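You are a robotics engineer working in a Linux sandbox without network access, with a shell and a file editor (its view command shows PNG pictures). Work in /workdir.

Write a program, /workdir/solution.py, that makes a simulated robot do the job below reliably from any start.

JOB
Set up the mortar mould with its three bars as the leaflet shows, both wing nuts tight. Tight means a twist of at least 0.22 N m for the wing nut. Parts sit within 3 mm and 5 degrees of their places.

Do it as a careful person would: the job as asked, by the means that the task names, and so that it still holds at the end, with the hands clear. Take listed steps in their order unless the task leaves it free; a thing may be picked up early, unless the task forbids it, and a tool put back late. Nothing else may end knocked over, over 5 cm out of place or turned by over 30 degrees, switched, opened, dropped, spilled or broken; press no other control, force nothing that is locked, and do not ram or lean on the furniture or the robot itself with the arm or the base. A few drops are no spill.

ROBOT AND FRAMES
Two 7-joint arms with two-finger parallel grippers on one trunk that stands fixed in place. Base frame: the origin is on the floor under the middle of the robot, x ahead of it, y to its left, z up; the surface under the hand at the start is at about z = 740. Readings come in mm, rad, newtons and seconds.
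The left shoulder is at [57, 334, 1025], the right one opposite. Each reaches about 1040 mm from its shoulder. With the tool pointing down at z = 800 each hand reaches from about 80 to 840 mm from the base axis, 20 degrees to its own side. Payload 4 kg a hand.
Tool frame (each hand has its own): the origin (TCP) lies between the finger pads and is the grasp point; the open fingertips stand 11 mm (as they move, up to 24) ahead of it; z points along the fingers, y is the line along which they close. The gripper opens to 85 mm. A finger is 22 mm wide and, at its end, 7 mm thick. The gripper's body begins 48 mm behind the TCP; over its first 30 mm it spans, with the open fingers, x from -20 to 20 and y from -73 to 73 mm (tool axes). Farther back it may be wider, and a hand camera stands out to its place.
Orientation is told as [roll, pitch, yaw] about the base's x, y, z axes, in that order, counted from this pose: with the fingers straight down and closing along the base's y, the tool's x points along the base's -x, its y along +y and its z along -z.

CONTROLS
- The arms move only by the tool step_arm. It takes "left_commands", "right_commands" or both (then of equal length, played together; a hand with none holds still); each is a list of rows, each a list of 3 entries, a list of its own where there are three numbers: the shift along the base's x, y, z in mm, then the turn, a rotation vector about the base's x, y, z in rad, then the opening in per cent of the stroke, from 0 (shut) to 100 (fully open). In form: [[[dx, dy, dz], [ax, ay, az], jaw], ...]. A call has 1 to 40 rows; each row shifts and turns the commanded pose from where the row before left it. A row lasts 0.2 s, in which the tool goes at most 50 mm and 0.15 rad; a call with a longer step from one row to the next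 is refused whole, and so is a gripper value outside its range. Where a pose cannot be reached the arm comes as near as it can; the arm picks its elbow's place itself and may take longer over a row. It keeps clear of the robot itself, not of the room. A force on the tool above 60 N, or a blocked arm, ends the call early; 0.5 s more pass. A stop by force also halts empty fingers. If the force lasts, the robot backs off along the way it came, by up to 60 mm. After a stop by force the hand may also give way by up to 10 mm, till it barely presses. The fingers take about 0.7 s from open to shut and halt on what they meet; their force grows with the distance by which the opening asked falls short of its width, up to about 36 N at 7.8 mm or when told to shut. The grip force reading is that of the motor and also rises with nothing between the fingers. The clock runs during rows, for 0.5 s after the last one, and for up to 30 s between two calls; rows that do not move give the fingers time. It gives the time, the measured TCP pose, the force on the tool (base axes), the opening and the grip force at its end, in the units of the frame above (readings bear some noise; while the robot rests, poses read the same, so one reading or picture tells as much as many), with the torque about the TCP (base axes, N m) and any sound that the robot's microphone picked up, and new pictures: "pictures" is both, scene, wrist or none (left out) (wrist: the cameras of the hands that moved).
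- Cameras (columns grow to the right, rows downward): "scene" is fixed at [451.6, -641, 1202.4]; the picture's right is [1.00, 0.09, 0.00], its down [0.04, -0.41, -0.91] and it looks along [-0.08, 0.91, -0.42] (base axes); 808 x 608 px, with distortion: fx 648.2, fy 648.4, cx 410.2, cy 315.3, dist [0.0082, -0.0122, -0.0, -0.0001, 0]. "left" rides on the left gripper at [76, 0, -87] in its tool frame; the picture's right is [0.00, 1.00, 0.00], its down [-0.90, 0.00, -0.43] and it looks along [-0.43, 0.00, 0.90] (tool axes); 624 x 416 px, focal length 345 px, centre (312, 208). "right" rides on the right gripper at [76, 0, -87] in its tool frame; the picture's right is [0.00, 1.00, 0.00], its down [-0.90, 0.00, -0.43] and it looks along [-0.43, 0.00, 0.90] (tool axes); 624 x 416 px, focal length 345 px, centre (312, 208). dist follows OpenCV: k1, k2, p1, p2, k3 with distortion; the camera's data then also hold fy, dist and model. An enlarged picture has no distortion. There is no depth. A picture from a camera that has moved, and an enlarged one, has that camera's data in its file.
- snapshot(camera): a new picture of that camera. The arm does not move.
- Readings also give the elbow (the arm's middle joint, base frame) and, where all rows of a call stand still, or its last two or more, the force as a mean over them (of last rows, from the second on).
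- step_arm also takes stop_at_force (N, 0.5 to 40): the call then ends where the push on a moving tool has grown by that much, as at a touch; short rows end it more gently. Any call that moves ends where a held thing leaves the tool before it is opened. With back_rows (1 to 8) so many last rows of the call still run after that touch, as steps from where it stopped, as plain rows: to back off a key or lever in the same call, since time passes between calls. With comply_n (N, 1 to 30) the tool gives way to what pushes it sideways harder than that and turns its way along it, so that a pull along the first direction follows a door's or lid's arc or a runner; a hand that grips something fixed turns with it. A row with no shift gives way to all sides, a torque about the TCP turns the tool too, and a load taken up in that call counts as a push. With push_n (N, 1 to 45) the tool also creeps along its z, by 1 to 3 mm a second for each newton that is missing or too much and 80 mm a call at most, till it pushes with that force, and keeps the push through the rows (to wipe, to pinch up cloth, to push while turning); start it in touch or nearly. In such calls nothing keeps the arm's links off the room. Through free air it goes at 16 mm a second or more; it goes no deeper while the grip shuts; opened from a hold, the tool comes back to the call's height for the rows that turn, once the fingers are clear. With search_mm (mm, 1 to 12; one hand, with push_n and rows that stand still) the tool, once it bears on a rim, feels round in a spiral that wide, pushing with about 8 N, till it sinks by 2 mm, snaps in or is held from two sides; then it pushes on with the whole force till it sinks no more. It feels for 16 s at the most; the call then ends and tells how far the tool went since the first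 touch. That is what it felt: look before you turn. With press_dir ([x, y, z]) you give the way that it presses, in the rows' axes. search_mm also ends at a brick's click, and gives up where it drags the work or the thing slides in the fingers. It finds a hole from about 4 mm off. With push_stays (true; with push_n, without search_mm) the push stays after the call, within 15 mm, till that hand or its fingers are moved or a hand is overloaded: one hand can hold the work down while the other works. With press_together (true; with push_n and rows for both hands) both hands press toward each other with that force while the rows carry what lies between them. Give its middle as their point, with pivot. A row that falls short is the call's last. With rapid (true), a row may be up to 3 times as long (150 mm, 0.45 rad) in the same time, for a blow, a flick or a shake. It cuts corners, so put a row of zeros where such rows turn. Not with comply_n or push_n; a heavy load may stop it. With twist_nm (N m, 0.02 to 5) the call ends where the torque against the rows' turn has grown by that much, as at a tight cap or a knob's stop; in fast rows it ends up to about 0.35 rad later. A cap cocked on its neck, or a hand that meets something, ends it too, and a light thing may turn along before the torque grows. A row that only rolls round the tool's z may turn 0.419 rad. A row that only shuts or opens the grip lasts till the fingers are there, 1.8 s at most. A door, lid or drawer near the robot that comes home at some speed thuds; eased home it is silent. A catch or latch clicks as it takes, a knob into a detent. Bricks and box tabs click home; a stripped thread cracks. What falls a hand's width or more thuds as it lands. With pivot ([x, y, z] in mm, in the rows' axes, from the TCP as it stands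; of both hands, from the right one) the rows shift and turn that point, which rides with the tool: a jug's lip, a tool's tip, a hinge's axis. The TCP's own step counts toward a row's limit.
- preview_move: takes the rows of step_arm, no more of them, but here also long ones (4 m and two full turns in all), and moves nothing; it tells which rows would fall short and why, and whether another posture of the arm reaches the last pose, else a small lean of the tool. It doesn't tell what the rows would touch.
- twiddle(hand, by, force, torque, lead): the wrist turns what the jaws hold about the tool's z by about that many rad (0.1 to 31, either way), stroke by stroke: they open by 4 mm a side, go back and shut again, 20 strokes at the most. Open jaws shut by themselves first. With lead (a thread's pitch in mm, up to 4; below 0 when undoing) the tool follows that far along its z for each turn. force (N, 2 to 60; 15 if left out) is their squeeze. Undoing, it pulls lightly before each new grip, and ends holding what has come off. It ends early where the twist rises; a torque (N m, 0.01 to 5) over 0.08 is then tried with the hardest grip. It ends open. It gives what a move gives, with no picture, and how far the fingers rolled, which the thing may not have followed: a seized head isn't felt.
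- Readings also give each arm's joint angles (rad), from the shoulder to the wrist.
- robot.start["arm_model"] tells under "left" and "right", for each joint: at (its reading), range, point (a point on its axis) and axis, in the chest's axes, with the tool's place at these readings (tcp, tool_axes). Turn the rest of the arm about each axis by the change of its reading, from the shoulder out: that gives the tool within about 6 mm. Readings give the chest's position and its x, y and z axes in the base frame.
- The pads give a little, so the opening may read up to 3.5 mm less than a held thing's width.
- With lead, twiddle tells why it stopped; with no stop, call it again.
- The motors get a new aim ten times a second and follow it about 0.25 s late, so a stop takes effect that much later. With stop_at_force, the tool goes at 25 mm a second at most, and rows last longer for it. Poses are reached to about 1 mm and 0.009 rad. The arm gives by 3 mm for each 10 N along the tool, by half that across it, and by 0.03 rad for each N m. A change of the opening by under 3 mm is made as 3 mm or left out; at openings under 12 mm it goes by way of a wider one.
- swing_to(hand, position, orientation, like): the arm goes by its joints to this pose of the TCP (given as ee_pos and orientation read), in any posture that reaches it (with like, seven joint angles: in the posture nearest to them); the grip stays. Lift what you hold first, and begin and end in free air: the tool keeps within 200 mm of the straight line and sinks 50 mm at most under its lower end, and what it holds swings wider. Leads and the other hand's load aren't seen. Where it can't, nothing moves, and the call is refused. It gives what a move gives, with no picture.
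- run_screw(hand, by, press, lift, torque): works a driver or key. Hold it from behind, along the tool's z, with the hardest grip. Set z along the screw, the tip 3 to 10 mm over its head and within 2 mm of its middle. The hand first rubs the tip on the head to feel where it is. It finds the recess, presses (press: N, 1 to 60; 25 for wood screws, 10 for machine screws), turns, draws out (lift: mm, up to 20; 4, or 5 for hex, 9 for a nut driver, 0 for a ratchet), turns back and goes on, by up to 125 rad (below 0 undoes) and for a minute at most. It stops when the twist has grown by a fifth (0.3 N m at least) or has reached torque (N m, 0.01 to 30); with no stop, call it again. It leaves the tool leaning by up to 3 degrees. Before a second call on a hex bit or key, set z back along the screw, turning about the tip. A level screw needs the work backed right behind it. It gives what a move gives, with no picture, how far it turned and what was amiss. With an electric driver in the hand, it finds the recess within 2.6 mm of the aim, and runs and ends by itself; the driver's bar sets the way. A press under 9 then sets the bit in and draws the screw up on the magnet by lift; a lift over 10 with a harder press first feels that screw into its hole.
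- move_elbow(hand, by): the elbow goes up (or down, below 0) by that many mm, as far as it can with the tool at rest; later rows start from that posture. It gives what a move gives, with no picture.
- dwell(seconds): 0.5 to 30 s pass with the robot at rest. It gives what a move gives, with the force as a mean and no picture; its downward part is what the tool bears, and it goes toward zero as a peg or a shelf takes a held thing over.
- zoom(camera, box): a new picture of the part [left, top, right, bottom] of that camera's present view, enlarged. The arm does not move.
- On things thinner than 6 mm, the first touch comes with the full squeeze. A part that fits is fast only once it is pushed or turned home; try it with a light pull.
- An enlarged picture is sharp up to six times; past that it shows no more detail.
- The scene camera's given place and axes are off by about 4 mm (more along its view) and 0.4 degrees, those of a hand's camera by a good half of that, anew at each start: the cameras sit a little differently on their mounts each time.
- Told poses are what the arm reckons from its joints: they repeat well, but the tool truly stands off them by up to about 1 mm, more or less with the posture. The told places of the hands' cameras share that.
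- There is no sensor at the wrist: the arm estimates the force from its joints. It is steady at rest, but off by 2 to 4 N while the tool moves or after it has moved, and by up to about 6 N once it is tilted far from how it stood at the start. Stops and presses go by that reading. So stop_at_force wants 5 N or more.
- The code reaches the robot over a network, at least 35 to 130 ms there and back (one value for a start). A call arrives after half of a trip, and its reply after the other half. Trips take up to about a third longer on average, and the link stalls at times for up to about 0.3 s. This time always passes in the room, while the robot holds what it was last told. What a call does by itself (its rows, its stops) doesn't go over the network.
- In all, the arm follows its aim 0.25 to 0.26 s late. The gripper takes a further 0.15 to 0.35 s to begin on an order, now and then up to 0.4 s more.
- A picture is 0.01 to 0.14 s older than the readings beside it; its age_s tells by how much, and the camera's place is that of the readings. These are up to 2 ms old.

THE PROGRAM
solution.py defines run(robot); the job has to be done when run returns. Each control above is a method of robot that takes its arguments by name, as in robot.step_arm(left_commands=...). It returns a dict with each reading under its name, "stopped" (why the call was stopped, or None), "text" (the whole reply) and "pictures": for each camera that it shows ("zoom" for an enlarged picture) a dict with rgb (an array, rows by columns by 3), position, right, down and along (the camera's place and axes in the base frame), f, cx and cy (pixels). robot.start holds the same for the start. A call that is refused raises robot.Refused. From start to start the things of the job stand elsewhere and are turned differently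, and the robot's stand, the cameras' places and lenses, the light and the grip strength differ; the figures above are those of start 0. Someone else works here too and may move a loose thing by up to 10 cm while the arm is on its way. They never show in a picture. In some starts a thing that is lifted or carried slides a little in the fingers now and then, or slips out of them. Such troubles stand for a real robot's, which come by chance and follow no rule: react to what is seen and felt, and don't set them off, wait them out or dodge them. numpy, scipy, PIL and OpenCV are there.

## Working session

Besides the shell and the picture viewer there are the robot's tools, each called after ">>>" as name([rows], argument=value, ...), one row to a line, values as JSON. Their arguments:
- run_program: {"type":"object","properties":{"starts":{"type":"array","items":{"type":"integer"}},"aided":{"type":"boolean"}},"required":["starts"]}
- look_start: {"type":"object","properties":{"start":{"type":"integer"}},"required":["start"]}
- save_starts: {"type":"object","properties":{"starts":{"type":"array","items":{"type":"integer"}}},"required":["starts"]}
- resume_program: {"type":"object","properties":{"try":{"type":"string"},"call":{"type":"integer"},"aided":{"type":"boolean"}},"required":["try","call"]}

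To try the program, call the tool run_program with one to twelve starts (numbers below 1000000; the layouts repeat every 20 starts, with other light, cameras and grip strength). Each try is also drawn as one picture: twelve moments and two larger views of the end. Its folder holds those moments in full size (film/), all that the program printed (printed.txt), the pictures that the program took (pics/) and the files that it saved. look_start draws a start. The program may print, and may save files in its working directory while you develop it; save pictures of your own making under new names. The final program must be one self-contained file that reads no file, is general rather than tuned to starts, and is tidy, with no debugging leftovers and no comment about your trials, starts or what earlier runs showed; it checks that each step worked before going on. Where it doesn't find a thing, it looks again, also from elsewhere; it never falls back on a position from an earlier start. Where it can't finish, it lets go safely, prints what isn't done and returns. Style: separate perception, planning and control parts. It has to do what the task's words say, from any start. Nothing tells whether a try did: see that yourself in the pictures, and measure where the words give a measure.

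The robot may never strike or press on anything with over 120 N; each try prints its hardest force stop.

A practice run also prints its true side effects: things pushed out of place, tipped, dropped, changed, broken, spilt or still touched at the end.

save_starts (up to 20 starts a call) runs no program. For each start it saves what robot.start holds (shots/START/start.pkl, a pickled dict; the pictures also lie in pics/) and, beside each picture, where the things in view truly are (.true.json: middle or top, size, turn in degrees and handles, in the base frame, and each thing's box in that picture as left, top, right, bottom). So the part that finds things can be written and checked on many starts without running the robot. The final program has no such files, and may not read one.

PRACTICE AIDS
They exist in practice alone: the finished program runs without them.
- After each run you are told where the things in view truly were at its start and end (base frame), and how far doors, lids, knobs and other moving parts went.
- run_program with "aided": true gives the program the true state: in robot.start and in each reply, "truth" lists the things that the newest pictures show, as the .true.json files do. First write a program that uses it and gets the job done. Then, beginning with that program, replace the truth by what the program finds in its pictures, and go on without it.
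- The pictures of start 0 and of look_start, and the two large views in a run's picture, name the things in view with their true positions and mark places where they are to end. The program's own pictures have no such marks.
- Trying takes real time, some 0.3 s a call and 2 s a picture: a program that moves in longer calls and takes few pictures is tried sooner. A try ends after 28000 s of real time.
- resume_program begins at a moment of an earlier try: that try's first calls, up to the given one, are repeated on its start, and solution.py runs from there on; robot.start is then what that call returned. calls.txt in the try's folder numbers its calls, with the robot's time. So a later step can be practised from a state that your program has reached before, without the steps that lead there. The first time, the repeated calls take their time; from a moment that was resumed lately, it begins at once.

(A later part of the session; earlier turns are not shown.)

```bash
cd /workdir && cat src/30_vision.py src/35_search.py
```

```text
# ======================================================================================
# Perception: fitting the models to the edges in a picture
# ======================================================================================


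def log_colours(rgb):
    """Two tints, log(red / green) and log(blue / green), and the lightness of each pixel."""
    logs = np.log(cv2.GaussianBlur(rgb, (0, 0), 0.7) + 6)
    return np.dstack([logs[..., 0] - logs[..., 1], logs[..., 2] - logs[..., 1], logs.mean(axis=2)])


def edge_field(image, floor):
    """Edges as vectors at twice their angle, of length 1 where they are well above the floor."""
    image = np.atleast_3d(image)
    across, down = (ndimage.correlate1d(image, (-1, 0, 1), axis) for axis in (1, 0))
    strength = np.sum(across ** 2 + down ** 2, axis=2, keepdims=True) + floor ** 2
    return np.dstack([np.sum(across ** 2 - down ** 2, axis=2),
                      np.sum(2 * across * down, axis=2)]) / strength


@dataclass
class Camera:
    """A hand's camera: its pose in the tool frame and the colour that it sees the table in."""
    lens: np.ndarray
    wood: np.ndarray = None


class View:
    """A picture of a hand's camera with its pose and the fingers that are in its way."""

    def __init__(self, picture, tool, camera, opening):
        self.rgb = np.ascontiguousarray(picture["rgb"]).astype(np.float32)
        self.tool, self.camera, self.opening = tool, camera, opening
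        self.focal = picture["f"]
        self.centre = np.array([picture["cx"], picture["cy"]]) - 0.5
        self.size = np.array(self.rgb.shape[1::-1])
        self.blockers = [solid.moved(tool) for solid in finger_solids(opening) + [PALM]]

    @property
    def frame(self):
        return self.tool @ self.camera.lens

    @cached_property
    def tints(self):
        return (log_colours(self.rgb) - self.camera.wood).astype(np.float32)

    @cached_property
    def edges(self):
        return edge_field(np.log(cv2.GaussianBlur(self.rgb, (0, 0), 1.0) + 12), 0.12).astype(np.float32)

    def pixels(self, points, frame=None):
        local = apply(inverse(self.frame if frame is None else frame), points)
        return self.centre + self.focal * local[..., :2] / np.maximum(local[..., 2:], 1.0)

    def colours(self, pixels, image=None):
        pixels = np.asarray(pixels, np.float32)
        grid = pixels.reshape(len(pixels), -1, 2)
        values = cv2.remap(self.rgb if image is None else image, grid[..., 0], grid[..., 1],
                           cv2.INTER_LINEAR, borderMode=cv2.BORDER_REPLICATE)
        return values.reshape(*pixels.shape[:-1], -1)

    def shows(self, points, solids=(), fingers=True):
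        """Which points are in the picture with nothing in front of them."""
        pixels, eye = self.pixels(points), self.frame[:3, 3]
        clear = np.all((pixels > 3) & (pixels < self.size - 4), axis=1)
        for group, margin in ((self.blockers if fingers else (), 1.0), (solids, -0.25)):
            for solid in group:
                clear[clear] = ~solid.hides(eye, points[clear], margin)
        return clear


class Trace:
    """The edges of a shape at a pose, as a view should show them, and what it does show there."""

    STEP = 0.5
    FAINTEST = 2.0

    def __init__(self, view, shape, frame, others=()):
        self.view = view
        points, tangents, tags = shape.outline(apply(inverse(frame), view.frame[:3, 3]),
                                               1 / view.focal)
        keep = view.shows(apply(frame, points), shape.solids_at(frame) + list(others),
                          fingers=shape.name != "pads")
        self.points, self.tags = points[keep], tags[keep]
        self.pixels = view.pixels(apply(frame, self.points))
        self.along = unit(view.pixels(apply(frame, self.points + 0.1 * tangents[keep])) - self.pixels)
        self.normals = self.along[:, ::-1] * (1, -1)
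        self.targets, self.weights = self.pixels, np.zeros(len(self.points))

    def merit(self, frames):
        """For each of the poses: on how many of the points the view has an edge of their slant."""
        if not len(self.points):
            return np.zeros(len(frames))
        points = self.points @ frames[:, :3, :3].transpose(0, 2, 1) + frames[:, None, :3, 3]
        x, y = self.normals.T
        slant = np.column_stack([x * x - y * y, 2 * x * y])
        return np.sum(self.view.colours(self.view.pixels(points), self.view.edges) * slant, axis=(1, 2))

    def search(self, reach):
        """Finds the likeliest edge within reach (pixels) of each point."""
        if not len(self.points):
            return self
        offsets = np.arange(-reach - 1, reach + 1.01, self.STEP)
        line = self.pixels[:, None] + offsets[:, None] * self.normals[:, None]
        profile = sum(self.view.colours(line + side * self.along[:, None]) for side in (-1, 0, 1)) / 3
        change = np.linalg.norm(profile[:, 2:] - profile[:, :-2], axis=2) / np.sqrt(3)
        left, middle, right = change[:, :-2], change[:, 1:-1], change[:, 2:]
        peaks = (middle >= left) & (middle > right) & (middle > self.FAINTEST)
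        merit = peaks * np.sqrt(middle) * np.exp(-0.5 * (offsets[2:-2] / (0.7 * reach)) ** 2)
        rows, best = np.arange(len(change)), merit.argmax(axis=1)
        left, middle, right = left[rows, best], middle[rows, best], right[rows, best]
        fraction = 0.5 * (left - right) / np.minimum(left - 2 * middle + right, -1e-6)
        found = offsets[best + 2] + self.STEP * np.clip(fraction, -1, 1)
        self.targets = self.pixels + found[:, None] * self.normals
        self.weights = peaks[rows, best] * middle / (middle + 6.0)
        return self

    def misfit(self, frame, camera=None):
        pixels = self.view.pixels(apply(frame, self.points), camera)
        return np.sum((pixels - self.targets) * self.normals, axis=1)


def solve(misfit, weights, start, spread, tolerance):
    """Robust least squares for misfit(x) in pixels, with x known to within spread of zero."""
    steps = np.diag(spread * 1e-3)
    base = misfit(start)
    slopes = np.column_stack([(misfit(start + step) - base) / 1e-3 for step in steps])
    change = np.zeros(len(start))
    for width in (4 * tolerance, 2 * tolerance, tolerance, tolerance, tolerance):
        weight = weights / (1 + ((base + slopes @ change) / width) ** 2) ** 2
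        normal = slopes.T @ (weight[:, None] * slopes) + np.eye(len(start))
        change = -np.linalg.solve(normal, slopes.T @ (weight * base) + start / spread)
    return start + change * spread, np.sqrt(np.diag(np.linalg.inv(normal))) * spread


ON_TABLE = np.array([5.0, 5.0, 0.3, 1e-4, 1e-4, 0.1])


@dataclass
class Fit:
    """A fitted pose, the share of its edges that the views bear out, and how sure each number is."""
    frame: np.ndarray
    support: float
    seen: int
    doubt: np.ndarray


def fit(shape, frame, views, spread=ON_TABLE, others=(), reaches=(5, 3, 2), axes=None, trials=None):
    """Moves the shape onto the edges that the views show.

    spread tells how far it may shift along and turn about the axes (a pose; level by default).
    trials are such shifts and turns, of which the best is the one to start from.
    """
    axes = pose(place_of(frame)) if axes is None else axes
    moved = lambda six: axes @ nudge(six) @ inverse(axes) @ frame
    six = np.zeros(6)
    if trials is not None:
        frames = np.tile(np.eye(4), (len(trials), 1, 1))
        frames[:, :3, :3], frames[:, :3, 3] = Rotation.from_rotvec(trials[:, 3:]).as_matrix(), trials[:, :3]
        frames = axes @ frames @ inverse(axes) @ frame
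        merit = sum(Trace(view, shape, frame, others).merit(frames) for view in views)
        six = trials[np.argmax(merit * np.exp(-0.02 * np.sum((trials / spread) ** 2, axis=1)))]
    for reach in reaches:
        traces = [Trace(view, shape, moved(six), others).search(reach) for view in views]
        weights = np.concatenate([trace.weights for trace in traces])
        if len(weights) < 6:
            return Fit(frame, 0.0, len(weights), spread)
        misfit = lambda six: np.concatenate([trace.misfit(moved(six)) for trace in traces])
        six, doubt = solve(misfit, weights, six, spread, 0.25 * reach)
    close = np.exp(-0.5 * (misfit(six) / (0.4 * reach)) ** 2)
    return Fit(moved(six), np.mean(np.clip(3 * weights - 0.6, 0, 1) * close), len(weights), doubt)


def lattice(*ranges):
    """All combinations of six numbers, each given as (half its range, its step) or as 0."""
    values = [np.arange(-span[0], span[0] + span[1] / 2, span[1]) if span else [0.0] for span in ranges]
    return np.stack(np.meshgrid(*values), axis=-1).reshape(-1, 6)


def mount_from_pads(views):
    """Corrects a camera's place on its hand by where it sees the open fingers."""
    camera, opening = views[0].camera, views[0].opening
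    rgb = np.median([view.rgb for view in views], axis=0)
    picture = {"rgb": rgb, "f": views[0].focal, "cx": views[0].centre[0] + 0.5,
               "cy": views[0].centre[1] + 0.5}
    found = fit(pads_shape(opening), pose(), [View(picture, pose(), camera, opening)],
                np.array([2.5, 2.5, 4.0, 0.004, 0.004, 0.004]), axes=camera.lens, reaches=(4, 3, 2, 2),
                trials=lattice((7.2, 0.6), (7.2, 0.6), (10.5, 1.5), 0, 0, 0))
    camera.lens = inverse(found.frame) @ camera.lens
    return found


# ======================================================================================
# Perception: finding things on the table
# ======================================================================================

# Tints are log(red / green) and log(blue / green), counted from those of the wooden table.
TINTS = {"wood": (0.0, 0.0), "grey": (-0.15, 0.26), "red": (0.76, 0.11), "blue": (-0.64, 0.72),
         "brass": (0.07, -0.33), "yellow": (0.07, -1.0)}


def wood_colour(views):
    colours = np.vstack([log_colours(view.rgb)[::4, ::4].reshape(-1, 3) for view in views])
    red, blue, light = colours.T
    woody = (red > 0.02) & (red < 0.5) & (blue < -0.15) & (blue > -0.8) & (light > 4.0)
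    return np.median(colours[woody], axis=0)


def tint_share(colours, names):
    """How surely each colour is one of the named tints, from 0 to 1."""
    if names == ("white",):
        return tint_share(colours, ("grey",)) * np.clip(1 + 4 * colours[..., 2], 0, 1)
    away = {name: np.linalg.norm(colours[..., :2] - tint, axis=-1) for name, tint in TINTS.items()}
    wanted = np.min([away[name] for name in names], axis=0)
    other = np.min([away[name] for name in away if name not in names], axis=0)
    return np.clip(0.5 + (other - wanted) / 0.25, 0, 1)


def footprint(outlines, yaw, cell, half):
    """The share of each cell of a square grid that the turned convex outlines cover."""
    fine = 4
    mask = np.zeros((fine * (2 * half + 1),) * 2, np.uint8)
    for corners in outlines:
        spots = (np.array(corners) @ turn(yaw * Z)[:2, :2].T / cell + half + 0.5) * fine - 0.5
        cv2.fillConvexPoly(mask, cv2.convexHull(np.round(spots).astype(np.int32)), 1)
    return cv2.resize(mask.astype(np.float32), None, fx=1 / fine, fy=1 / fine,
                      interpolation=cv2.INTER_AREA)


@dataclass(eq=False)
class Stance:
    """One way in which a shape rests on a level surface, and how it then looks from above."""
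    shape: Shape
    tints: tuple
    height: float
    period: float = np.pi
    rest: np.ndarray = field(default_factory=pose)
    cell: float = 2.5

    @cached_property
    def outlines(self):
        return [solid.corners[:, :2] for solid in self.shape.solids_at(self.rest)]

    @cached_property
    def radius(self):
        return np.linalg.norm(np.vstack(self.outlines), axis=1).max()

    def chart(self, views, grid):
        return plan_view(views, grid, self.tints)

    def template(self, yaw, half):
        inside = footprint(self.outlines, yaw, self.cell, half)
        around = cv2.dilate(inside, cv2.getStructuringElement(cv2.MORPH_ELLIPSE, (7, 7))) - inside
        edges = edge_field(cv2.GaussianBlur(inside, (0, 0), 0.6), 0.6)
        return np.dstack([inside / inside.sum(), around / around.sum(),
                          2 * edges / np.linalg.norm(edges, axis=2).sum()]).astype(np.float32) / 4


class BoardStance(Stance):
    """The leaning leaflet is told by the white margin at its foot, with wood in front of it."""

    outlines, apron = [rectangle(210, 8, y=10)], [rectangle(210, 8, y=-10)]

    def chart(self, views, grid):
        return np.dstack([plan_view(views, grid, tints)[..., 0] for tints in (self.tints, ("wood",))])

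    def template(self, yaw, half):
        strips = np.dstack([footprint(part, yaw, self.cell, half) for part in (self.outlines, self.apron)])
        return strips / strips.sum()


def plan_view(views, grid, tints):
    """For points of a level plane: whether all views show the tints there, whether some view
    shows something else, and the edges on which the views agree."""
    points = grid.reshape(-1, 3)
    count, share, other = np.zeros((3, *grid.shape[:2]), np.float32)
    edges = np.zeros((*grid.shape[:2], 2), np.float32)
    for view in views:
        seen = view.shows(points).reshape(count.shape)
        if not seen.any():
            continue
        colours = view.colours(view.pixels(grid), view.tints)
        here = tint_share(colours, tints)
        count += seen
        share += seen * here
        other = np.maximum(other, seen * (1 - here))
        edges += ndimage.binary_erosion(seen)[..., None] * edge_field(colours * (1, 1, 0.5), 0.15)
    votes = np.maximum(count, 1)
    return np.dstack([(2 * share - count) / votes, (2 * other - 1) * (count > 0),
                      edges / votes[..., None]]).astype(np.float32)


def level_grid(area, height, cell, border=0):
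    xs, ys = (np.arange(low - border * cell, high + (border + 1) * cell, cell) for low, high in zip(*area))
    return np.dstack([*np.meshgrid(xs, ys), np.full((len(ys), len(xs)), height)])


def candidates(stance, views, area, floor, count):
    """The poses within the area (low and high corner) that match the plan view best."""
    half = int(stance.radius / stance.cell) + 5
    grid = level_grid(area, floor + stance.height, stance.cell, half)
    chart, grid = stance.chart(views, grid), grid[half:-half, half:-half]
    steps = int(np.ceil(stance.period / min(1.6 * stance.cell / stance.radius, 12 * DEG)))
    best, best_yaw = np.full(grid.shape[:2], -9.0), 0.0
    for yaw in np.arange(steps) * stance.period / steps:
        score = cv2.matchTemplate(chart, stance.template(yaw, half), cv2.TM_CCORR)
        best, best_yaw = np.maximum(best, score), np.where(score > best, yaw, best_yaw)
    peaks = best == ndimage.maximum_filter(best, int(16 / stance.cell) | 1)
    return [(best[peaks][index], level(*grid[peaks][index, :2], floor, best_yaw[peaks][index]) @ stance.rest)
            for index in np.argsort(-best[peaks])[:count]]
```

```bash
cd /workdir && cat src/40_bench.py src/50_planning.py src/60_arm.py
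```

```text
# ======================================================================================
# Perception: what stands where
# ======================================================================================

ON_SIDE = turn(90 * DEG * X)
GREY = ("grey",)
STANCES = {
    "mould base": [Stance(BASE, GREY, PLATE_TOP)],
    "wall": [Stance(WALL, GREY, 40.0)],
    "hopper frame": [Stance(FRAME, ("red",), 16.0)],
    "bar guide": [Stance(GUIDE, ("blue",), 12.0)],
    "divider holder": [Stance(RACK, ("grey", "brass"), 18.0)],
    "bar holder": [Stance(HOLDER, ("grey", "yellow"), 32.0)],
    "wing nut": [Stance(NUT, GREY, 9.0, 2 * np.pi, shift(0, 10.6, BOSS_RADIUS) @ ON_SIDE, 2.0)],
}
BOARD = BoardStance(LEAFLET, ("white",), 0.0, 2 * np.pi, cell=5.0)
COUNTS = {"wall": 2, "wing nut": 2}
WORK_AREA = ((180.0, -480.0), (950.0, 720.0))


@dataclass(eq=False)
class Thing:
    """seat is its pose in the mould base's frame once it is built in."""
    shape: Shape
    frame: np.ndarray
    seat: np.ndarray = None
    holder: "Thing" = None

    @property
    def name(self):
        return self.shape.name

    def solids(self):
        return self.shape.solids_at(self.frame)

    def skin(self):
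        return apply(self.frame, self.shape.skin)

    def middle(self):
        return self.skin().mean(axis=0)


def overlap(first, second):
    """Whether two things would take up the same room."""
    def inside(one, other):
        points = np.vstack([one.skin(), one.middle()])
        return any(solid.gap(points).min() < -2.0 for solid in other.solids())
    return inside(first, second) or inside(second, first)


def fit_either_way(shape, frame, *arguments, **options):
    """As fit; a wall, whose outline does not tell its grooved side, is also tried turned round."""
    frames = [frame, frame @ turn(np.pi * Z)] if shape is WALL else [frame]
    return max((fit(shape, frame, *arguments, **options) for frame in frames),
               key=lambda found: found.support)


class Bench:
    """The things on the table, as far as they have been seen."""

    SURE = 0.24

    def __init__(self):
        self.table, self.things = 740.0, []

    def named(self, *names):
        return [thing for thing in self.things if thing.name in names]

    @property
    def base(self):
        return self.named("mould base")[0]

    def solids(self, *without):
        return [solid for thing in self.things if thing not in without for solid in thing.solids()]

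    def missing(self):
        return [name for name in STANCES if len(self.named(name)) < COUNTS.get(name, 1)]

    def sightings(self, stances, views, area, count=6):
        """Likely places of a thing with how well they bear out, the best first."""
        found = []
        for stance in stances:
            for score, frame in candidates(stance, views, area, self.table, count):
                fitted = fit_either_way(stance.shape, frame, views)
                found.append((score * fitted.support, Thing(stance.shape, fitted.frame)))
        return sorted(found, key=lambda pair: -pair[0])

    def take_stock(self, views):
        """Adds what the views show of the things that are still missing."""
        found = [pair for name in self.missing()
                 for pair in self.sightings(STANCES[name][:1], views, WORK_AREA, 8)]
        for merit, thing in sorted(found, key=lambda pair: -pair[0]):
            if (merit > self.SURE and thing.name in self.missing()
                    and not any(overlap(thing, other) for other in self.things)):
                self.things.append(thing)
                thing.merit = merit

    def map_table(self, views):
        """Notes the spots that have bare wood all round them."""
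        grid = level_grid(WORK_AREA, self.table, 5.0)
        bare = plan_view(views, grid, ("wood",))[..., 0] > 0.3
        room = ndimage.distance_transform_edt(np.pad(ndimage.binary_closing(bare), 1))[1:-1, 1:-1] * 5.0
        self.spots = grid[::6, ::6][room[::6, ::6] > 45]

    def fill_holders(self, views):
        """Adds the dividers and bars, which stand in their holders."""
        rack, holder = self.named("divider holder")[0], self.named("bar holder")[0]
        self.things += [Thing(DIVIDER, rack.frame @ shift(x, 0, HOLDER_FLOOR), holder=rack)
                        for x in RACK_SLOTS]
        frames = [holder.frame @ shift(x, 0, HOLDER_FLOOR) for x in HOLDER_HOLES]
        collars = np.array([apply(frame, (0, 0, COLLAR_LOW + 6)) for frame in frames])
        yellow = sum(view.shows(collars) * tint_share(view.colours(view.pixels(collars), view.tints),
                                                      ("yellow", "brass")) for view in views)
        self.things += [Thing(YELLOW_BAR if share == yellow.max() else BLACK_BAR, frame, holder=holder)
                        for frame, share in zip(frames, yellow)]


# ======================================================================================
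# Planning: reach, clearance, routes and grips
# ======================================================================================

DOWN = pose(axes=np.diag([-1.0, 1.0, -1.0]))


def raised(frame, height):
    return shift(z=height) @ frame


class Reach:
    """Where an arm's wrist can go, with the elbow up and leaning a little outward."""

    UPPER_ARM, FOREARM, HAND = 420.8, 314.4, 309.5
    LEAN = 25 * DEG

    def __init__(self, start, side):
        self.model = start["arm_model"][side]
        self.chest = pose(start["chest position"], np.array(start["chest axes"]).T)
        self.shoulder = apply(self.chest, np.mean(self.model["point"][1:2], axis=0))
        self.sign = 1 if side == "left" else -1

    def wrist(self, tool):
        """The wrist's distance from the shoulder, its bend and the axis that it bends about."""
        way = tool[:3, 3] - self.HAND * tool[:3, 2] - self.shoulder
        span, ahead = np.linalg.norm(way), unit(way)
        up = unit(Z - ahead * ahead[2])
        outward = np.cos(self.LEAN) * up + self.sign * np.sin(self.LEAN) * np.cross(up, ahead)
        cosine = np.clip((self.UPPER_ARM ** 2 + span ** 2 - self.FOREARM ** 2)
                         / (2 * self.UPPER_ARM * span), -1, 1)
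        elbow = self.UPPER_ARM * (cosine * ahead + np.sqrt(1 - cosine ** 2) * outward)
        forearm = unit(way - elbow)
        return span, np.arccos(forearm @ tool[:3, 2]), unit(np.cross(forearm, tool[:3, 2]))

    def roll(self, tool):
        """The last joint's angle about the tool's z; it cannot pass through half a turn."""
        hinge = self.wrist(tool)[2]
        return np.arctan2(-hinge @ tool[:3, 0], -hinge @ tool[:3, 1])

    def strain(self, tool):
        """0 for an easy pose, 1 at the edge of what the arm can do."""
        span, bend, _ = self.wrist(tool)
        return max(0.0, (span - 640) / 85, (320 - span) / 65, (bend - 1.7) / 0.3,
                   (0.7 - bend) / 0.45, (abs(self.roll(tool)) - 2.5) / 0.75)

    def path(self, start, goal, joint):
        """Poses on the way, turning the way round that the last joint allows."""
        first = self.roll(start)
        first = self.sign * joint + wrap(first - self.sign * joint)
        last = self.roll(goal)
        tilt = np.cross(start[:3, 2], goal[:3, 2])
        tilt = unit(tilt) * np.arctan2(np.linalg.norm(tilt), start[:3, 2] @ goal[:3, 2])
        count = 2 + int(distance(start, goal) / 60 + (abs(last - first) + np.linalg.norm(tilt)) / 0.3)
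        poses = []
        for part in np.arange(1, count + 1) / count:
            tool = turn(part * tilt) @ start
            tool[:3, 3] = start[:3, 3] + part * (goal[:3, 3] - start[:3, 3])
            poses.append(tool @ turn((first + part * (last - first) - self.roll(tool)) * Z))
        return poses

    def eased(self, tool):
        """The pose, moved sideways as far as it takes to bring it well within reach."""
        way = tool[:3, 3] - self.HAND * tool[:3, 2] - self.shoulder
        span = np.clip(np.linalg.norm(way), 300.0, 712.0)
        outward = np.sqrt(max(span ** 2 - way[2] ** 2, 0.0)) - np.linalg.norm(way[:2])
        return pose(outward * unit(way * (1, 1, 0))) @ tool


@lru_cache(maxsize=None)
def hand_solids(opening):
    """The hand's bodies, each with the berth that it is to be given."""
    return ([(solid, 0.0) for solid in finger_solids(opening)]
            + [(solid, 6.0) for solid in WRIST_SOLIDS])


class Room:
    """The free room above the table, between the given things."""

    def __init__(self, table, things):
        self.table = table
        self.points = np.vstack([thing.skin() for thing in things])
        self.big = [solid for thing in things for solid in thing.solids()
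                    if np.ptp(solid.corners, axis=0)[:2].min() > 40]

    def gap(self, frame, bodies):
        points, least = apply(inverse(frame), self.points), 60.0
        for solid, berth in bodies:
            low, high = solid.corners.min(axis=0) - 30, solid.corners.max(axis=0) + 30
            near = points[np.all((points > low) & (points < high), axis=1)]
            corners = apply(frame, solid.corners)
            gaps = [solid.gap(near).min(initial=60.0), corners[:, 2].min() - self.table,
                    *(big.gap(corners).min() for big in self.big)]
            least = min(least, min(gaps) - berth)
        return least

    def clearance(self, tool, opening, load=()):
        """How far the hand, with its load (solids in the tool frame), is from touching anything."""
        return self.gap(tool, hand_solids(round(opening)) + [(solid, 0.0) for solid in load])


def in_steps(poses, step=25.0):
    """The poses with others between them."""
    result = []
    for start, goal in zip(poses, poses[1:]):
        count = 1 + int(max(distance(start, goal), 140 * angle_between(start, goal)) / step)
        for part in np.arange(1, count + 1) / count:
            result.append(pose(place_of(start) + part * (place_of(goal) - place_of(start)),
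                               (turn(part * turn_between(start, goal)) @ start)[:3, :3]))
    return result


def route(reach, start, goal, joint, room, opening, load=()):
    """Up, across and down, as low as leaves everything a good berth. None if there is no such way."""
    top = max(start[2, 3], goal[2, 3])
    for rise in (0, 15, 30, 50, 75, 100, 130, 170, 220, 280):
        first, last = (reach.eased(raised(end, top + rise - end[2, 3])) for end in (start, goal))
        across = [first] + [reach.eased(tool) for tool in reach.path(first, last, joint)]
        if all(room.clearance(tool, opening, load) > 12 for tool in in_steps(across)):
            return [raised(start, min(20.0, first[2, 3] - start[2, 3])), *across,
                    raised(goal, min(20.0, last[2, 3] - goal[2, 3])), goal]
    return None


@dataclass
class Grip:
    """hold is the tool's pose in the thing's frame; the jaws come at the opening."""
    hold: np.ndarray
    width: float
    opening: float
    cost: float

    @property
    def release(self):
        return self.width + 8.0


def pinch(centre, yaw, tilt, width, floor):
    """The tool round the centre, closing across the yaw, leaning by the tilt about the line that
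    it closes along, and as deep as brings the pads' lowest corner to the height floor."""
    tool = level(*centre, yaw) @ DOWN @ turn(tilt * Y)
    corner = centre[2] + fingertip(width) * tool[2, 2] - 11.0 * abs(tool[2, 0])
    return tool @ shift(z=(floor - corner) / tool[2, 2])


def top_grips(width, height, floor, yaws, offsets=(0,), tilts=(0, 10, 20, 30), spare=16.0):
    return [Grip(pinch((side * offset, 0, height), yaw * DEG, lean * tilt * DEG, width, floor),
                 width, width + spare, offset / 40 + tilt / 25)
            for yaw in yaws for offset in offsets for side in ((-1, 1) if offset else (1,))
            for tilt in tilts for lean in ((-1, 1) if tilt else (1,))]


GRIPS = {
    "wall": top_grips(12.0, 28, 15, (0, 180), (0, 20, 40)),
    "divider": top_grips(8.0, 34, 27, (90, 270), tilts=(0, 10, 20)),
    "hopper frame": top_grips(56.0, 10, 4, (0, 180), (0, 20, 40)),
    "bar guide": top_grips(18.0, 8, 3, (0, 180), (0, 20, 40)),
    "wing nut": top_grips(2 * BOSS_RADIUS, 8, 3, (0, 180), tilts=(0,), spare=14.0),
    "black bar": top_grips(17.0, 68, 61, range(0, 360, 30)),
    "yellow bar": top_grips(17.0, 68, 61, range(0, 360, 30)),
}


def corner_grips(rest, contact, yaws, width, tilts, spare=12.0):
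    """Grips on a thing that lies as rest says, with the low corner of the pads round the contact
    point. The hand leans toward the thing's top, so that leaning it back stands the thing up."""
    grips, top = [], rest[:3, 2]
    for yaw, tilt in itertools.product(yaws, tilts):
        lean = tilt * DEG * np.sign((turn(yaw * DEG * Z) @ DOWN)[:3, 0] @ -top)
        tool = level(*apply(rest, contact), yaw * DEG) @ DOWN @ turn(lean * Y)
        tool = tool @ shift(x=np.sign(tool[2, 0]) * 6.0 * min(1.0, tilt / 30))
        lowest = tool[2, 3] + fingertip(width) * tool[2, 2] - 11.0 * abs(tool[2, 0])
        hold = inverse(rest) @ tool @ shift(z=(1.5 - lowest) / tool[2, 2])
        grips.append(Grip(hold, width, width + spare, abs(tilt - 40) / 40))
    return grips


@dataclass
class Transfer:
    """Which hand takes a thing with which grip, and to which of the poses it may end in."""
    side: str
    grip: Grip
    goal: int
    cost: float


def plan_transfer(reaches, thing, grips, goals, room, lift, entry):
    """The easiest way to take the thing up by lift and to set it down from entry above a goal."""
    def strain(side, tool, height):
        return max(reaches[side].strain(raised(tool, up)) for up in (0, height))

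    def clearance(frame, grip, wide):
        return min(room.clearance(raised(frame @ grip.hold, up), opening)
                   for up, opening in ((0, grip.width), (0, wide), (20, wide)))

    options = []
    for side, grip in itertools.product(reaches, grips):
        taking = strain(side, thing.frame @ grip.hold, lift)
        for index, goal in enumerate(goals if taking < 1 else ()):
            setting = strain(side, goal @ grip.hold, entry)
            if setting < 1:
                options.append(Transfer(side, grip, index, grip.cost + 2 * (taking ** 2 + setting ** 2)))
    best = None
    for option in sorted(options, key=lambda option: option.cost):
        if best and best.cost <= option.cost:
            break
        grip = option.grip
        least = min(clearance(thing.frame, grip, grip.opening),
                    clearance(goals[option.goal], grip, grip.release))
        option.cost += max(0.0, 2.4 - least)
        if least > 0.8 and (best is None or option.cost < best.cost):
            best = option
    return best

# ======================================================================================
# Control: one arm with its gripper and camera
# ======================================================================================

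ROW_SHIFT, ROW_TURN, ROLL_TURN, MOST_ROWS = 40.0, 0.14, 0.4, 40


class Setback(Exception):
    """A step did not work out; it may be tried again."""


class Arm:
    def __init__(self, robot, side):
        self.robot, self.side = robot, side
        self.reach = Reach(robot.start, side)
        self.read(robot.start)
        self.aim, self.jaw = self.tool, 100.0
        picture = robot.start["pictures"][side]
        axes = np.column_stack([picture[key] for key in ("right", "down", "along")])
        told = pose(picture["position"], Rotation.from_matrix(axes).as_matrix())
        self.camera = Camera(inverse(self.tool) @ told)

    def read(self, reply):
        value = lambda name: reply[f"{self.side}_{name}"]
        axes = Rotation.from_euler("xyz", value("orientation")).as_matrix()
        self.tool = pose(value("ee_pos"), axes) @ DOWN
        self.joints = np.array(value("joint angles"))
        self.force, self.moment = np.array(value("ft_force")), np.array(value("moment"))
        self.opening, self.squeeze = value("opening"), value("finger_force")
        self.stopped, self.text = reply["stopped"], reply["text"]

    def rows(self, poses, pace=ROW_SHIFT, swing=ROW_TURN):
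        rows, last = [], self.aim
        for goal in poses:
            move, spin = goal[:3, 3] - last[:3, 3], turn_between(last, goal)
            count = max(1, int(np.ceil(max(np.linalg.norm(move) / pace,
                                           np.linalg.norm(spin) / swing) - 1e-6)))
            rows += [[(move / count).tolist(), (spin / count).tolist(), self.jaw]] * count
            last = goal
        return rows

    def play(self, rows, **options):
        """Runs the rows; tells whether all of them were carried out."""
        for first in range(0, len(rows), MOST_ROWS):
            part = rows[first:first + MOST_ROWS]
            self.read(self.robot.step_arm(**{f"{self.side}_commands": part}, **options))
            if self.stopped or "out of reach" in self.text:
                self.aim = self.tool
                return False
            for move, spin, _ in part:
                self.aim = pose(self.aim[:3, 3] + move, (turn(spin) @ self.aim)[:3, :3])
        return True

    def move(self, *poses, pace=ROW_SHIFT, swing=ROW_TURN, **options):
        """Goes through the poses and waits at the last one until the arm has settled."""
        return self.play(self.rows([*poses, poses[-1], poses[-1]], pace, swing), **options)

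    def trim(self, goal):
        """Moves until the measured pose is as near to the goal as the arm's steps allow."""
        for _ in range(3):
            if (np.abs(goal[:3, 3] - self.tool[:3, 3]).max() < 0.6
                    and np.abs(turn_between(self.tool, goal)).max() < 0.006):
                break
            self.aim = self.tool
            self.move(goal, pace=10)

    def rest(self, rows=2, **options):
        return self.play([[[0, 0, 0], [0, 0, 0], self.jaw]] * rows, **options)

    def set_jaws(self, opening):
        self.jaw = float(np.clip(100 * opening / FULL_OPENING, 0, 100))

    def grip(self, opening):
        self.set_jaws(opening)
        self.rest(3)

    def view(self, picture):
        return View(picture, self.tool, self.camera, self.opening)

    def look(self):
        return self.view(self.robot.snapshot(camera=self.side)["pictures"][self.side])

    def zoom(self, view, points, margin=12):
        """An enlarged picture of the part of the present view that holds the points."""
        pixels = view.pixels(points)
        low, high = pixels.min(axis=0) - margin, pixels.max(axis=0) + margin
        size = view.size * np.clip(np.max((high - low) / view.size), 1 / 5, 1)
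        corner = np.clip((low + high - size) / 2, 0, view.size - size)
        box = [int(round(number)) for number in (*corner, *(corner + size))]
        return self.view(self.robot.zoom(camera=self.side, box=box)["pictures"]["zoom"])
```

```bash
cd /workdir && cat src/70_job.py; cat dev/harness.py dev/load.py solution.py lg; ls runs/018_start0 runs/018_start0/film
```

```text
# ======================================================================================
# Control: the job
# ======================================================================================

STATIONS = {
    "right": [(570, -70, 270), (570, -280, 270), (400, -330, 90), (400, -110, 90)],
    "left": [(400, 520, 90), (400, 310, 90), (400, 100, 90), (570, 140, 270), (570, 350, 270),
             (570, 560, 270)],
}
PARKED = {"left": level(400, 560, 1060, 180 * DEG) @ DOWN, "right": level(400, -560, 1060, 180 * DEG) @ DOWN}
SURVEY_HEIGHT = 1040.0
IN_HAND = np.array([3.0, 0.3, 2.0, 0.004, 0.05, 0.004])
NEARBY = np.array([2.0, 2.0, 1.5, 0.002, 0.002, 0.02])
LOOSE = np.array([1.5, 1.5, 0.5, 0.02, 0.02, 0.03])


class Job:
    def __init__(self, robot):
        self.arms = {side: Arm(robot, side) for side in ("left", "right")}
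        self.bench = Bench()

    def room(self, *without):
        return Room(self.bench.table, [thing for thing in self.bench.things if thing not in without])

    def fly(self, arm, goal):
        if not arm.move(*arm.reach.path(arm.aim, goal, arm.joints[6])):
            raise Setback(f"the {arm.side} arm did not get there")

    def survey(self):
        views = []
        self.fly(self.arms["left"], level(400, 520, SURVEY_HEIGHT, 90 * DEG) @ DOWN)
        for side, stations in STATIONS.items():
            arm, own = self.arms[side], []
            for x, y, yaw in stations:
                self.fly(arm, level(x, y, SURVEY_HEIGHT, yaw * DEG) @ DOWN)
                own.append(arm.look())
            if side == "right":
                self.fly(arm, PARKED[side])
            arm.camera.wood = wood_colour(own)
            mount_from_pads(own)
            views += own
        self.bench.take_stock(views)
        score, frame = candidates(BOARD, views, WORK_AREA, self.bench.table, 1)[0]
        if score > 0.4:
            self.bench.things.append(Thing(LEAFLET, frame))
        self.bench.fill_holders(views)
        self.bench.map_table(views)
        return views

    def travel(self, arm, goal, load=None):
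        other = self.arms["right" if arm.side == "left" else "left"]
        if distance(other.aim, PARKED[other.side]) > 150:
            self.travel_alone(other, PARKED[other.side])
        self.travel_alone(arm, goal, load)

    def travel_alone(self, arm, goal, load=None):
        carried = load.shape.solids_at(inverse(arm.hold)) if load else ()
        opening = max(arm.opening, arm.jaw * FULL_OPENING / 100)
        poses = route(arm.reach, arm.aim, goal, arm.joints[6], self.room(load), opening, carried)
        if poses is None or not arm.move(*poses):
            raise Setback(f"the {arm.side} arm found no way: {arm.stopped}")

    def pick(self, arm, thing, grip, lift):
        bench = self.bench
        room = self.room()
        hover = next(tool for up in range(70, 300, 15)
                     for tool in [arm.reach.eased(raised(thing.frame @ grip.hold, up))]
                     if room.clearance(tool, FULL_OPENING) > 14)
        arm.set_jaws(FULL_OPENING)
        self.travel(arm, hover)
        spread = LOOSE if thing.holder else NEARBY
        for height in (np.ptp(thing.skin()[:, 2]) * 0 + 30, 0):
            found = fit_either_way(thing.shape, thing.frame, [arm.look()], spread, bench.solids(thing), reaches=(8, 4, 2))
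            log("pick", thing.name, found, thing.frame)
            if found.support < 0.45 or angle_between(found.frame, thing.frame) > 1:
                raise Setback(f"the {thing.name} is not where it was")
            thing.frame = found.frame
            arm.set_jaws(grip.opening)
            goal = raised(thing.frame @ grip.hold, height)
            if not (arm.move(goal) if height else arm.move(goal, pace=5, stop_at_force=10)):
                raise Setback("touched on the way down")
        arm.grip(0)
        log("gripped", arm.opening, arm.squeeze, arm.force, arm.moment)
        if abs(arm.opening - grip.width + 1.5) > 3.5:
            raise Setback("missed")
        arm.hold = inverse(thing.frame) @ arm.tool
        local = inverse(arm.hold)
        arm.hold = inverse(shift(y=-local[1, 3]) @ local)
        arm.move(raised(arm.aim, lift), pace=8)
        log("lifted", arm.opening, arm.squeeze, arm.force, arm.moment, arm.stopped)

    def measure_hold(self, arm, thing, view):
        expected = arm.tool @ inverse(arm.hold)
        found = fit(thing.shape, expected, [view], IN_HAND, axes=arm.tool @ shift(z=12), reaches=(4, 3, 2),
                    trials=lattice((4, 0.5), 0, (3, 1), 0, (0.06, 0.02), 0))
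        log("hold", thing.name, found, expected)
        thing.frame = found.frame
        arm.hold = inverse(found.frame) @ arm.tool

    def measure_target(self, view, parts):
        base = self.bench.base
        shape = Shape("target")
        for part in parts:
            shape.join(part.shape, pose() if part is base else part.seat)
        found = fit(shape, base.frame, [view], NEARBY, self.bench.solids(*parts), reaches=(6, 3, 2))
        log("target", len(parts), found, base.frame)
        base.frame = found.frame
        for thing in self.bench.things:
            if thing.seat is not None:
                thing.frame = base.frame @ thing.seat

    def build_in(self, thing, seats, marks, lift, entry, depth):
        bench = self.bench
        plan = plan_transfer({side: arm.reach for side, arm in self.arms.items()}, thing, GRIPS[thing.name],
                             [raised(bench.base.frame @ seat, entry - depth) for seat in seats], self.room(thing), lift, depth + 15)
        log("plan", thing.name, plan.side, plan.cost, P(plan.grip.hold))
        arm, seat = self.arms[plan.side], seats[plan.goal]
        self.pick(arm, thing, plan.grip, lift)
        above = lambda height: raised(bench.base.frame @ seat, height) @ arm.hold
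        self.travel(arm, above(entry + 14), thing)
        room = self.room(thing)
        while depth < entry and room.clearance(above(entry - depth - 1), plan.grip.release) > 2.5:
            depth += 1
        for height in (entry + 3, entry + 3):
            view = arm.look()
            self.measure_hold(arm, thing, view)
            self.measure_target(view, marks)
            arm.trim(above(height))
        for attempt in range(6):
            log("aimed", six(inverse(above(entry + 3)) @ arm.tool), arm.force)
            arm.aim = above(entry + 3)
            free = arm.move(above(entry - depth - (2 if depth == entry else 0)), pace=2, stop_at_force=8)
            left = (inverse(bench.base.frame @ seat) @ arm.tool @ inverse(arm.hold))[2, 3]
            log("down", free, left, arm.force, arm.moment, arm.stopped)
            if left < entry - depth + 2:
                break
            arm.rest(3, push_n=8, search_mm=3)
            left = (inverse(bench.base.frame @ seat) @ arm.tool @ inverse(arm.hold))[2, 3]
            log("search", left, six(inverse(above(left)) @ arm.tool), arm.force, arm.text[:600])
            arm.aim = arm.tool
            if left > entry - 2:
                raise Setback("blocked")
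        arm.grip(plan.grip.release)
        thing.seat, thing.frame, thing.holder = seat, bench.base.frame @ seat, None
        arm.move(raised(arm.aim, 30))
        arm.set_jaws(FULL_OPENING)
        arm.move(arm.reach.eased(raised(arm.aim, 40)))
        found = fit(thing.shape, thing.frame, [arm.look()], LOOSE * (1, 1, 3, 1, 1, 1), bench.solids(thing))
        log("check", thing.name, found, thing.frame)

    def stand_up(self, nut):
        bench = self.bench
        room = self.room(nut)
        gaps = np.array([np.linalg.norm((room.points - spot)[:, :2], axis=1).min() for spot in bench.spots])
        cost = (np.linalg.norm(bench.spots - place_of(nut.frame), axis=1) / 300
                + np.linalg.norm((bench.spots[:, :2] - (430, 50)) / (150, 400), axis=1) ** 2
                + np.maximum(110 - gaps, 0) / 20)
        goals = [level(*spot, yaw * DEG) for spot in bench.spots[np.argsort(cost)[:6]] for yaw in range(0, 360, 30)]
        rest = STANCES["wing nut"][0].rest
        grips = corner_grips(rest, (0, 0, 19.5), (90, 270), 39.6, (30, 35, 40, 45, 50, 55))
        plan = plan_transfer({side: arm.reach for side, arm in self.arms.items()}, nut, grips, goals, room, 20, 20)
        log("plan", plan.side, plan.cost, P(plan.grip.hold), P(nut.frame @ plan.grip.hold), P(goals[plan.goal] @ plan.grip.hold))
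        arm, goal = self.arms[plan.side], goals[plan.goal]
        self.pick(arm, nut, plan.grip, 20)
        self.measure_hold(arm, nut, arm.look())
        self.travel(arm, raised(goal, 15) @ arm.hold, nut)
        self.measure_hold(arm, nut, arm.look())
        arm.move(raised(goal, 4) @ arm.hold)
        arm.move(raised(goal, 0.5) @ arm.hold, pace=1.5, stop_at_force=6)
        log("set", arm.force, arm.stopped)
        arm.grip(plan.grip.opening)
        nut.frame = goal
        arm.move(raised(arm.aim, 40), pace=10)
        found = fit(NUT, nut.frame, [arm.look()], NEARBY * (1, 1, 1, 1, 1, 5), reaches=(8, 4, 2))
        log("check", found, nut.frame)
        nut.frame = found.frame
exec(open('/workdir/dev/load.py').read())
import traceback
LOG=open('log.txt','a');STATE={'calls':0,'t':0,'n':0}
def fmt(a):
    if isinstance(a,Fit):return 'sup %.2f n%d'%(a.support,a.seen)
    if isinstance(a,(float,np.floating)):return '%.2f'%a
    return str(a)
def log(*a):
    a=list(a)
    for i,x in enumerate(a[:-1]):
        if isinstance(x,Fit) and isinstance(a[i+1],np.ndarray):a[i+1]='d%s +-%s'%(np.round(six(inverse(a[i+1])@x.frame),1),np.round(x.doubt*[1,1,1,1e3,1e3,1e3],1))
    print('%d %.0fs #%d'%(STATE['calls'],STATE['t'],STATE['n']),*map(fmt,a),file=LOG,flush=True)
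_fit=fit
def fit(shape,frame,views,*a,**k):
    f=_fit(shape,frame,views,*a,**k)
    if len(views)==1 and shape.name!='pads' and STATE.get('draw',True) and sys._getframe(1).f_code.co_name not in('sightings',):
        others=k.get('others',a[1] if len(a)>1 else ())
        STATE['n']+=1;os.makedirs('dbg',exist_ok=True)
        cv2.imwrite('dbg/%03d.jpg'%STATE['n'],draw(views[0],[Trace(views[0],shape,f.frame,others).search(2)],1.5))
        pickle.dump(dict(view=pack(views[0]),shape=shape.name,frame=frame,result=f.frame,others=[(s.corners,s.planes) for s in others]),open('dbg/%03d.pkl'%STATE['n'],'wb'))
    return f
class Proxy:
    def __init__(s,r):s.r=r;s.start=r.start;s.Refused=r.Refused
    def __getattr__(s,n):
        f=getattr(s.r,n)
        def g(**k):
            STATE['calls']+=1;out=f(**k);STATE['t']=out.get('time',STATE['t']);STATE['last']=out
            if out.get('stopped') or 'out of reach' in out.get('text',''):log('  !',n,out.get('stopped'),[l for l in out['text'].split('\n') if 'reach' in l])
            return out
        return g
SHAPES={s.name:s for s in(BASE,WALL,FRAME,GUIDE,NUT,DIVIDER,BLACK_BAR,YELLOW_BAR,RACK,HOLDER,LEAFLET)}
def save(job,tag):
    T=job.bench.things
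    d=dict(calls=STATE['calls'],start={k:v for k,v in job.start.items() if k!='truth'},bench={k:v for k,v in vars(job.bench).items() if k!='things'},
      things=[(t.name,t.frame,t.seat,T.index(t.holder) if t.holder else None) for t in T],
      arms={s:dict(aim=a.aim,jaw=a.jaw,lens=a.camera.lens,wood=a.camera.wood,hold=getattr(a,'hold',None)) for s,a in job.arms.items()})
    pickle.dump(d,open(f'ck_{tag}.pkl','wb'));log('checkpoint',tag)
def begin(robot,ck=None):
    r=Proxy(robot)
    if ck is None:
        job=Job(r);job.start=r.start;return job
    d=pickle.load(open(ck,'rb'));now=r.start;r.start=d['start'];job=Job(r);job.start=r.start;STATE['calls']=d['calls']
    vars(job.bench).update(d['bench']);T=job.bench.things=[Thing(SHAPES[n],f,s) for n,f,s,h in d['things']]
    for t,x in zip(T,d['things']):t.holder=None if x[3] is None else T[x[3]]
    for s,a in job.arms.items():
        x=d['arms'][s];a.aim,a.jaw,a.camera.lens,a.camera.wood,a.hold=x['aim'],x['jaw'],x['lens'],x['wood'],x['hold']
        a.rest(1)
    return job
import glob as _g, pickle, sys, os, json, time
for _f in sorted(_g.glob('/workdir/src/[0-8]*.py')):exec(compile(open(_f).read(),_f,'exec'))
sys.path.insert(0,'/workdir/dev');from mont import mont
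np.set_printoptions(precision=2,suppress=True,linewidth=170)
def draw(v,trs=(),s=1,solids=()):
    im=cv2.resize(v.rgb.astype(np.uint8)[:,:,::-1],None,fx=s,fy=s,interpolation=cv2.INTER_CUBIC)
    for so in solids:
        c=so.corners; loc=apply(inverse(v.frame),c)
        if (loc[:,2]<3).any():continue
        h=cv2.convexHull(np.round((v.pixels(c)+.5)*s).astype(np.int32));cv2.polylines(im,[h],True,(255,255,0),1)
    for t in trs:
        for p,q,w in zip(t.pixels,t.targets,t.weights):
            c=(0,255,0) if w>0 and np.linalg.norm(p-q)<1 else (0,0,255)
            cv2.circle(im,tuple(np.round(((p+.5)*s-.5)*16).astype(int)),int(11*max(1,s*.7)),c,-1,cv2.LINE_AA,4)
    return im
def P(T):
    return '[%.1f %.1f %.1f | %s]'%(*T[:3,3],' '.join('%.1f'%a for a in Rotation.from_matrix(T[:3,:3]).as_euler('xyz')/DEG))
def pack(v):return dict(rgb=v.rgb.astype(np.uint8),f=v.focal,cx=v.centre[0]+.5,cy=v.centre[1]+.5,tool=v.tool,lens=inverse(v.tool)@v.frame,opening=v.opening,wood=v.camera.wood)
def unpack(d,cam=None):return View(d,d['tool'],cam or Camera(d['lens'],d.get('wood')),d['opening'])
def truth(s):
    th={}
    for c in('scene','left','right'):
        for t in json.load(open(f'/workdir/shots/{s%20}/pics/000_{c}.true.json'))['things']:
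            th[(t['name'],tuple(t['centre']))]=t
    return list(th.values())

def load_survey(path):
    D=pickle.load(open(path,'rb'));V={}
    for side in D:
        cam=Camera(D[side][0]['lens']);V[side]=[unpack(d,cam) for d in D[side]];cam.wood=wood_colour(V[side])
    return V
def six(T):return np.r_[T[:3,3],Rotation.from_matrix(T[:3,:3]).as_rotvec()*1000]
exec(open('/workdir/dev/harness.py').read())
def run(robot):
    job=begin(robot,'/workdir/runs/013_start0/ck_dividers.pkl');b=job.bench
    try:
        V=[unpack(d) for d in pickle.load(open('/workdir/runs/011_start0/survey.pkl','rb'))];b.map_table(V)
        marks=[b.base]+b.named('wall')
        job.build_in(b.named('hopper frame')[0],[level(0,0,52,yaw) for yaw in(0,np.pi)],marks,15,44,44)
        job.build_in(b.named('bar guide')[0],[level(0,0,68,yaw) for yaw in(0,np.pi)],[b.base]+b.named('hopper frame'),15,28,28)
        job.stand_up(b.named('wing nut')[0]);log('=====')
        nut=b.named('wing nut')[0];arm=job.arms['left'];grip=GRIPS['wing nut'][0]
        if arm.reach.strain(nut.frame@grip.hold)>0.3:grip=GRIPS['wing nut'][1]
        job.pick(arm,nut,grip,15)
        yaw=min(np.arange(0,360,5)*DEG,key=lambda y:abs(arm.reach.roll(b.base.frame@level(110,0,96,y)@grip.hold)+2.0))
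        seat=level(110,0,96,yaw)
        above=lambda h:raised(b.base.frame@seat,h)@arm.hold
        job.travel(arm,above(15),nut)
        marks=[b.base]+b.named('hopper frame','bar guide')
        for h in(3,3):
            v=arm.look();job.measure_hold(arm,nut,v);job.measure_target(v,marks);arm.trim(above(h))
        z=arm.zoom(v,apply(b.base.frame,[(110,0,96),(110,0,120),(110,0,80)]),30);cv2.imwrite('z0.png',draw(z))
        st=lambda tag:log(tag,six(inverse(b.base.frame@seat)@arm.tool@inverse(arm.hold)),arm.force,arm.moment,'q7',arm.joints[6],arm.opening,arm.stopped)
        st('aimed');save(job,'over')
        arm.move(above(-12),pace=1,stop_at_force=6);st('touch')
        cv2.imwrite('z1.png',draw(arm.zoom(v,apply(b.base.frame,[(110,0,96),(110,0,120),(110,0,80)]),30)))
        for k in range(4):
            arm.play([[[0,0,0],[0,0,-0.25],0]]*4,push_n=5);st('turn')
        roll=lambda a,n:[[[0,0,0],[0,0,-a/n],arm.jaw]]*n
        for k in range(16):
            z=arm.tool[2,3]
            arm.set_jaws(48);arm.play(roll(0,1)+roll(-np.pi,8))
            g=arm.tool.copy();g[:2,3]=(b.base.frame@seat)[:2,3];g[2,3]=h0-0.3 if k else z;h0=g[2,3]-0.325
            arm.trim(g)
            arm.set_jaws(0);arm.play(roll(0,1));st('regrip')
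            ok=arm.play(roll(np.pi,10),twist_nm=0.4);st('stroke')
            if not ok:break
        log(arm.text[:300])
        arm.rest(6);st('rest')
        for k in range(10):
            arm.play(roll(0.05,1)+roll(0,5));st('more');log([l for l in arm.text.split('\n') if 'sound' in l or 'heard' in l])
        cv2.imwrite('z2.png',draw(arm.look()))
        arm.grip(48);arm.rest(6);st('open')
        arm.move(raised(arm.aim,40));cv2.imwrite('z3.png',draw(arm.look()))
    except Exception:log(traceback.format_exc())
#!/bin/bash
d=${1:-$(ls -d /workdir/runs/* | tail -1)}
sed -e 's/stopped in row \([0-9]*\) ([a-z]* hand): the force on the tool changed by as much as was asked; the commanded pose now lies on the row.s line, as far along as the tool got/TOUCH@\1/' -e 's/np.float..//g' -e 's/  */ /g' $d/log.txt | grep -v '! step_arm TOUCH' | cut -c1-${W:-330}
runs/018_start0:
calls.txt
dbg
film
film.png
log.txt
pics
printed.txt
solution.py

runs/018_start0/film:
00_210s.png
01_210s.png
02_210s.png
03_223s.png
04_223s.png
05_223s.png
06_223s.png
07_223s.png
08_223s.png
09_226s.png
10_226s.png
11_226s.png
```

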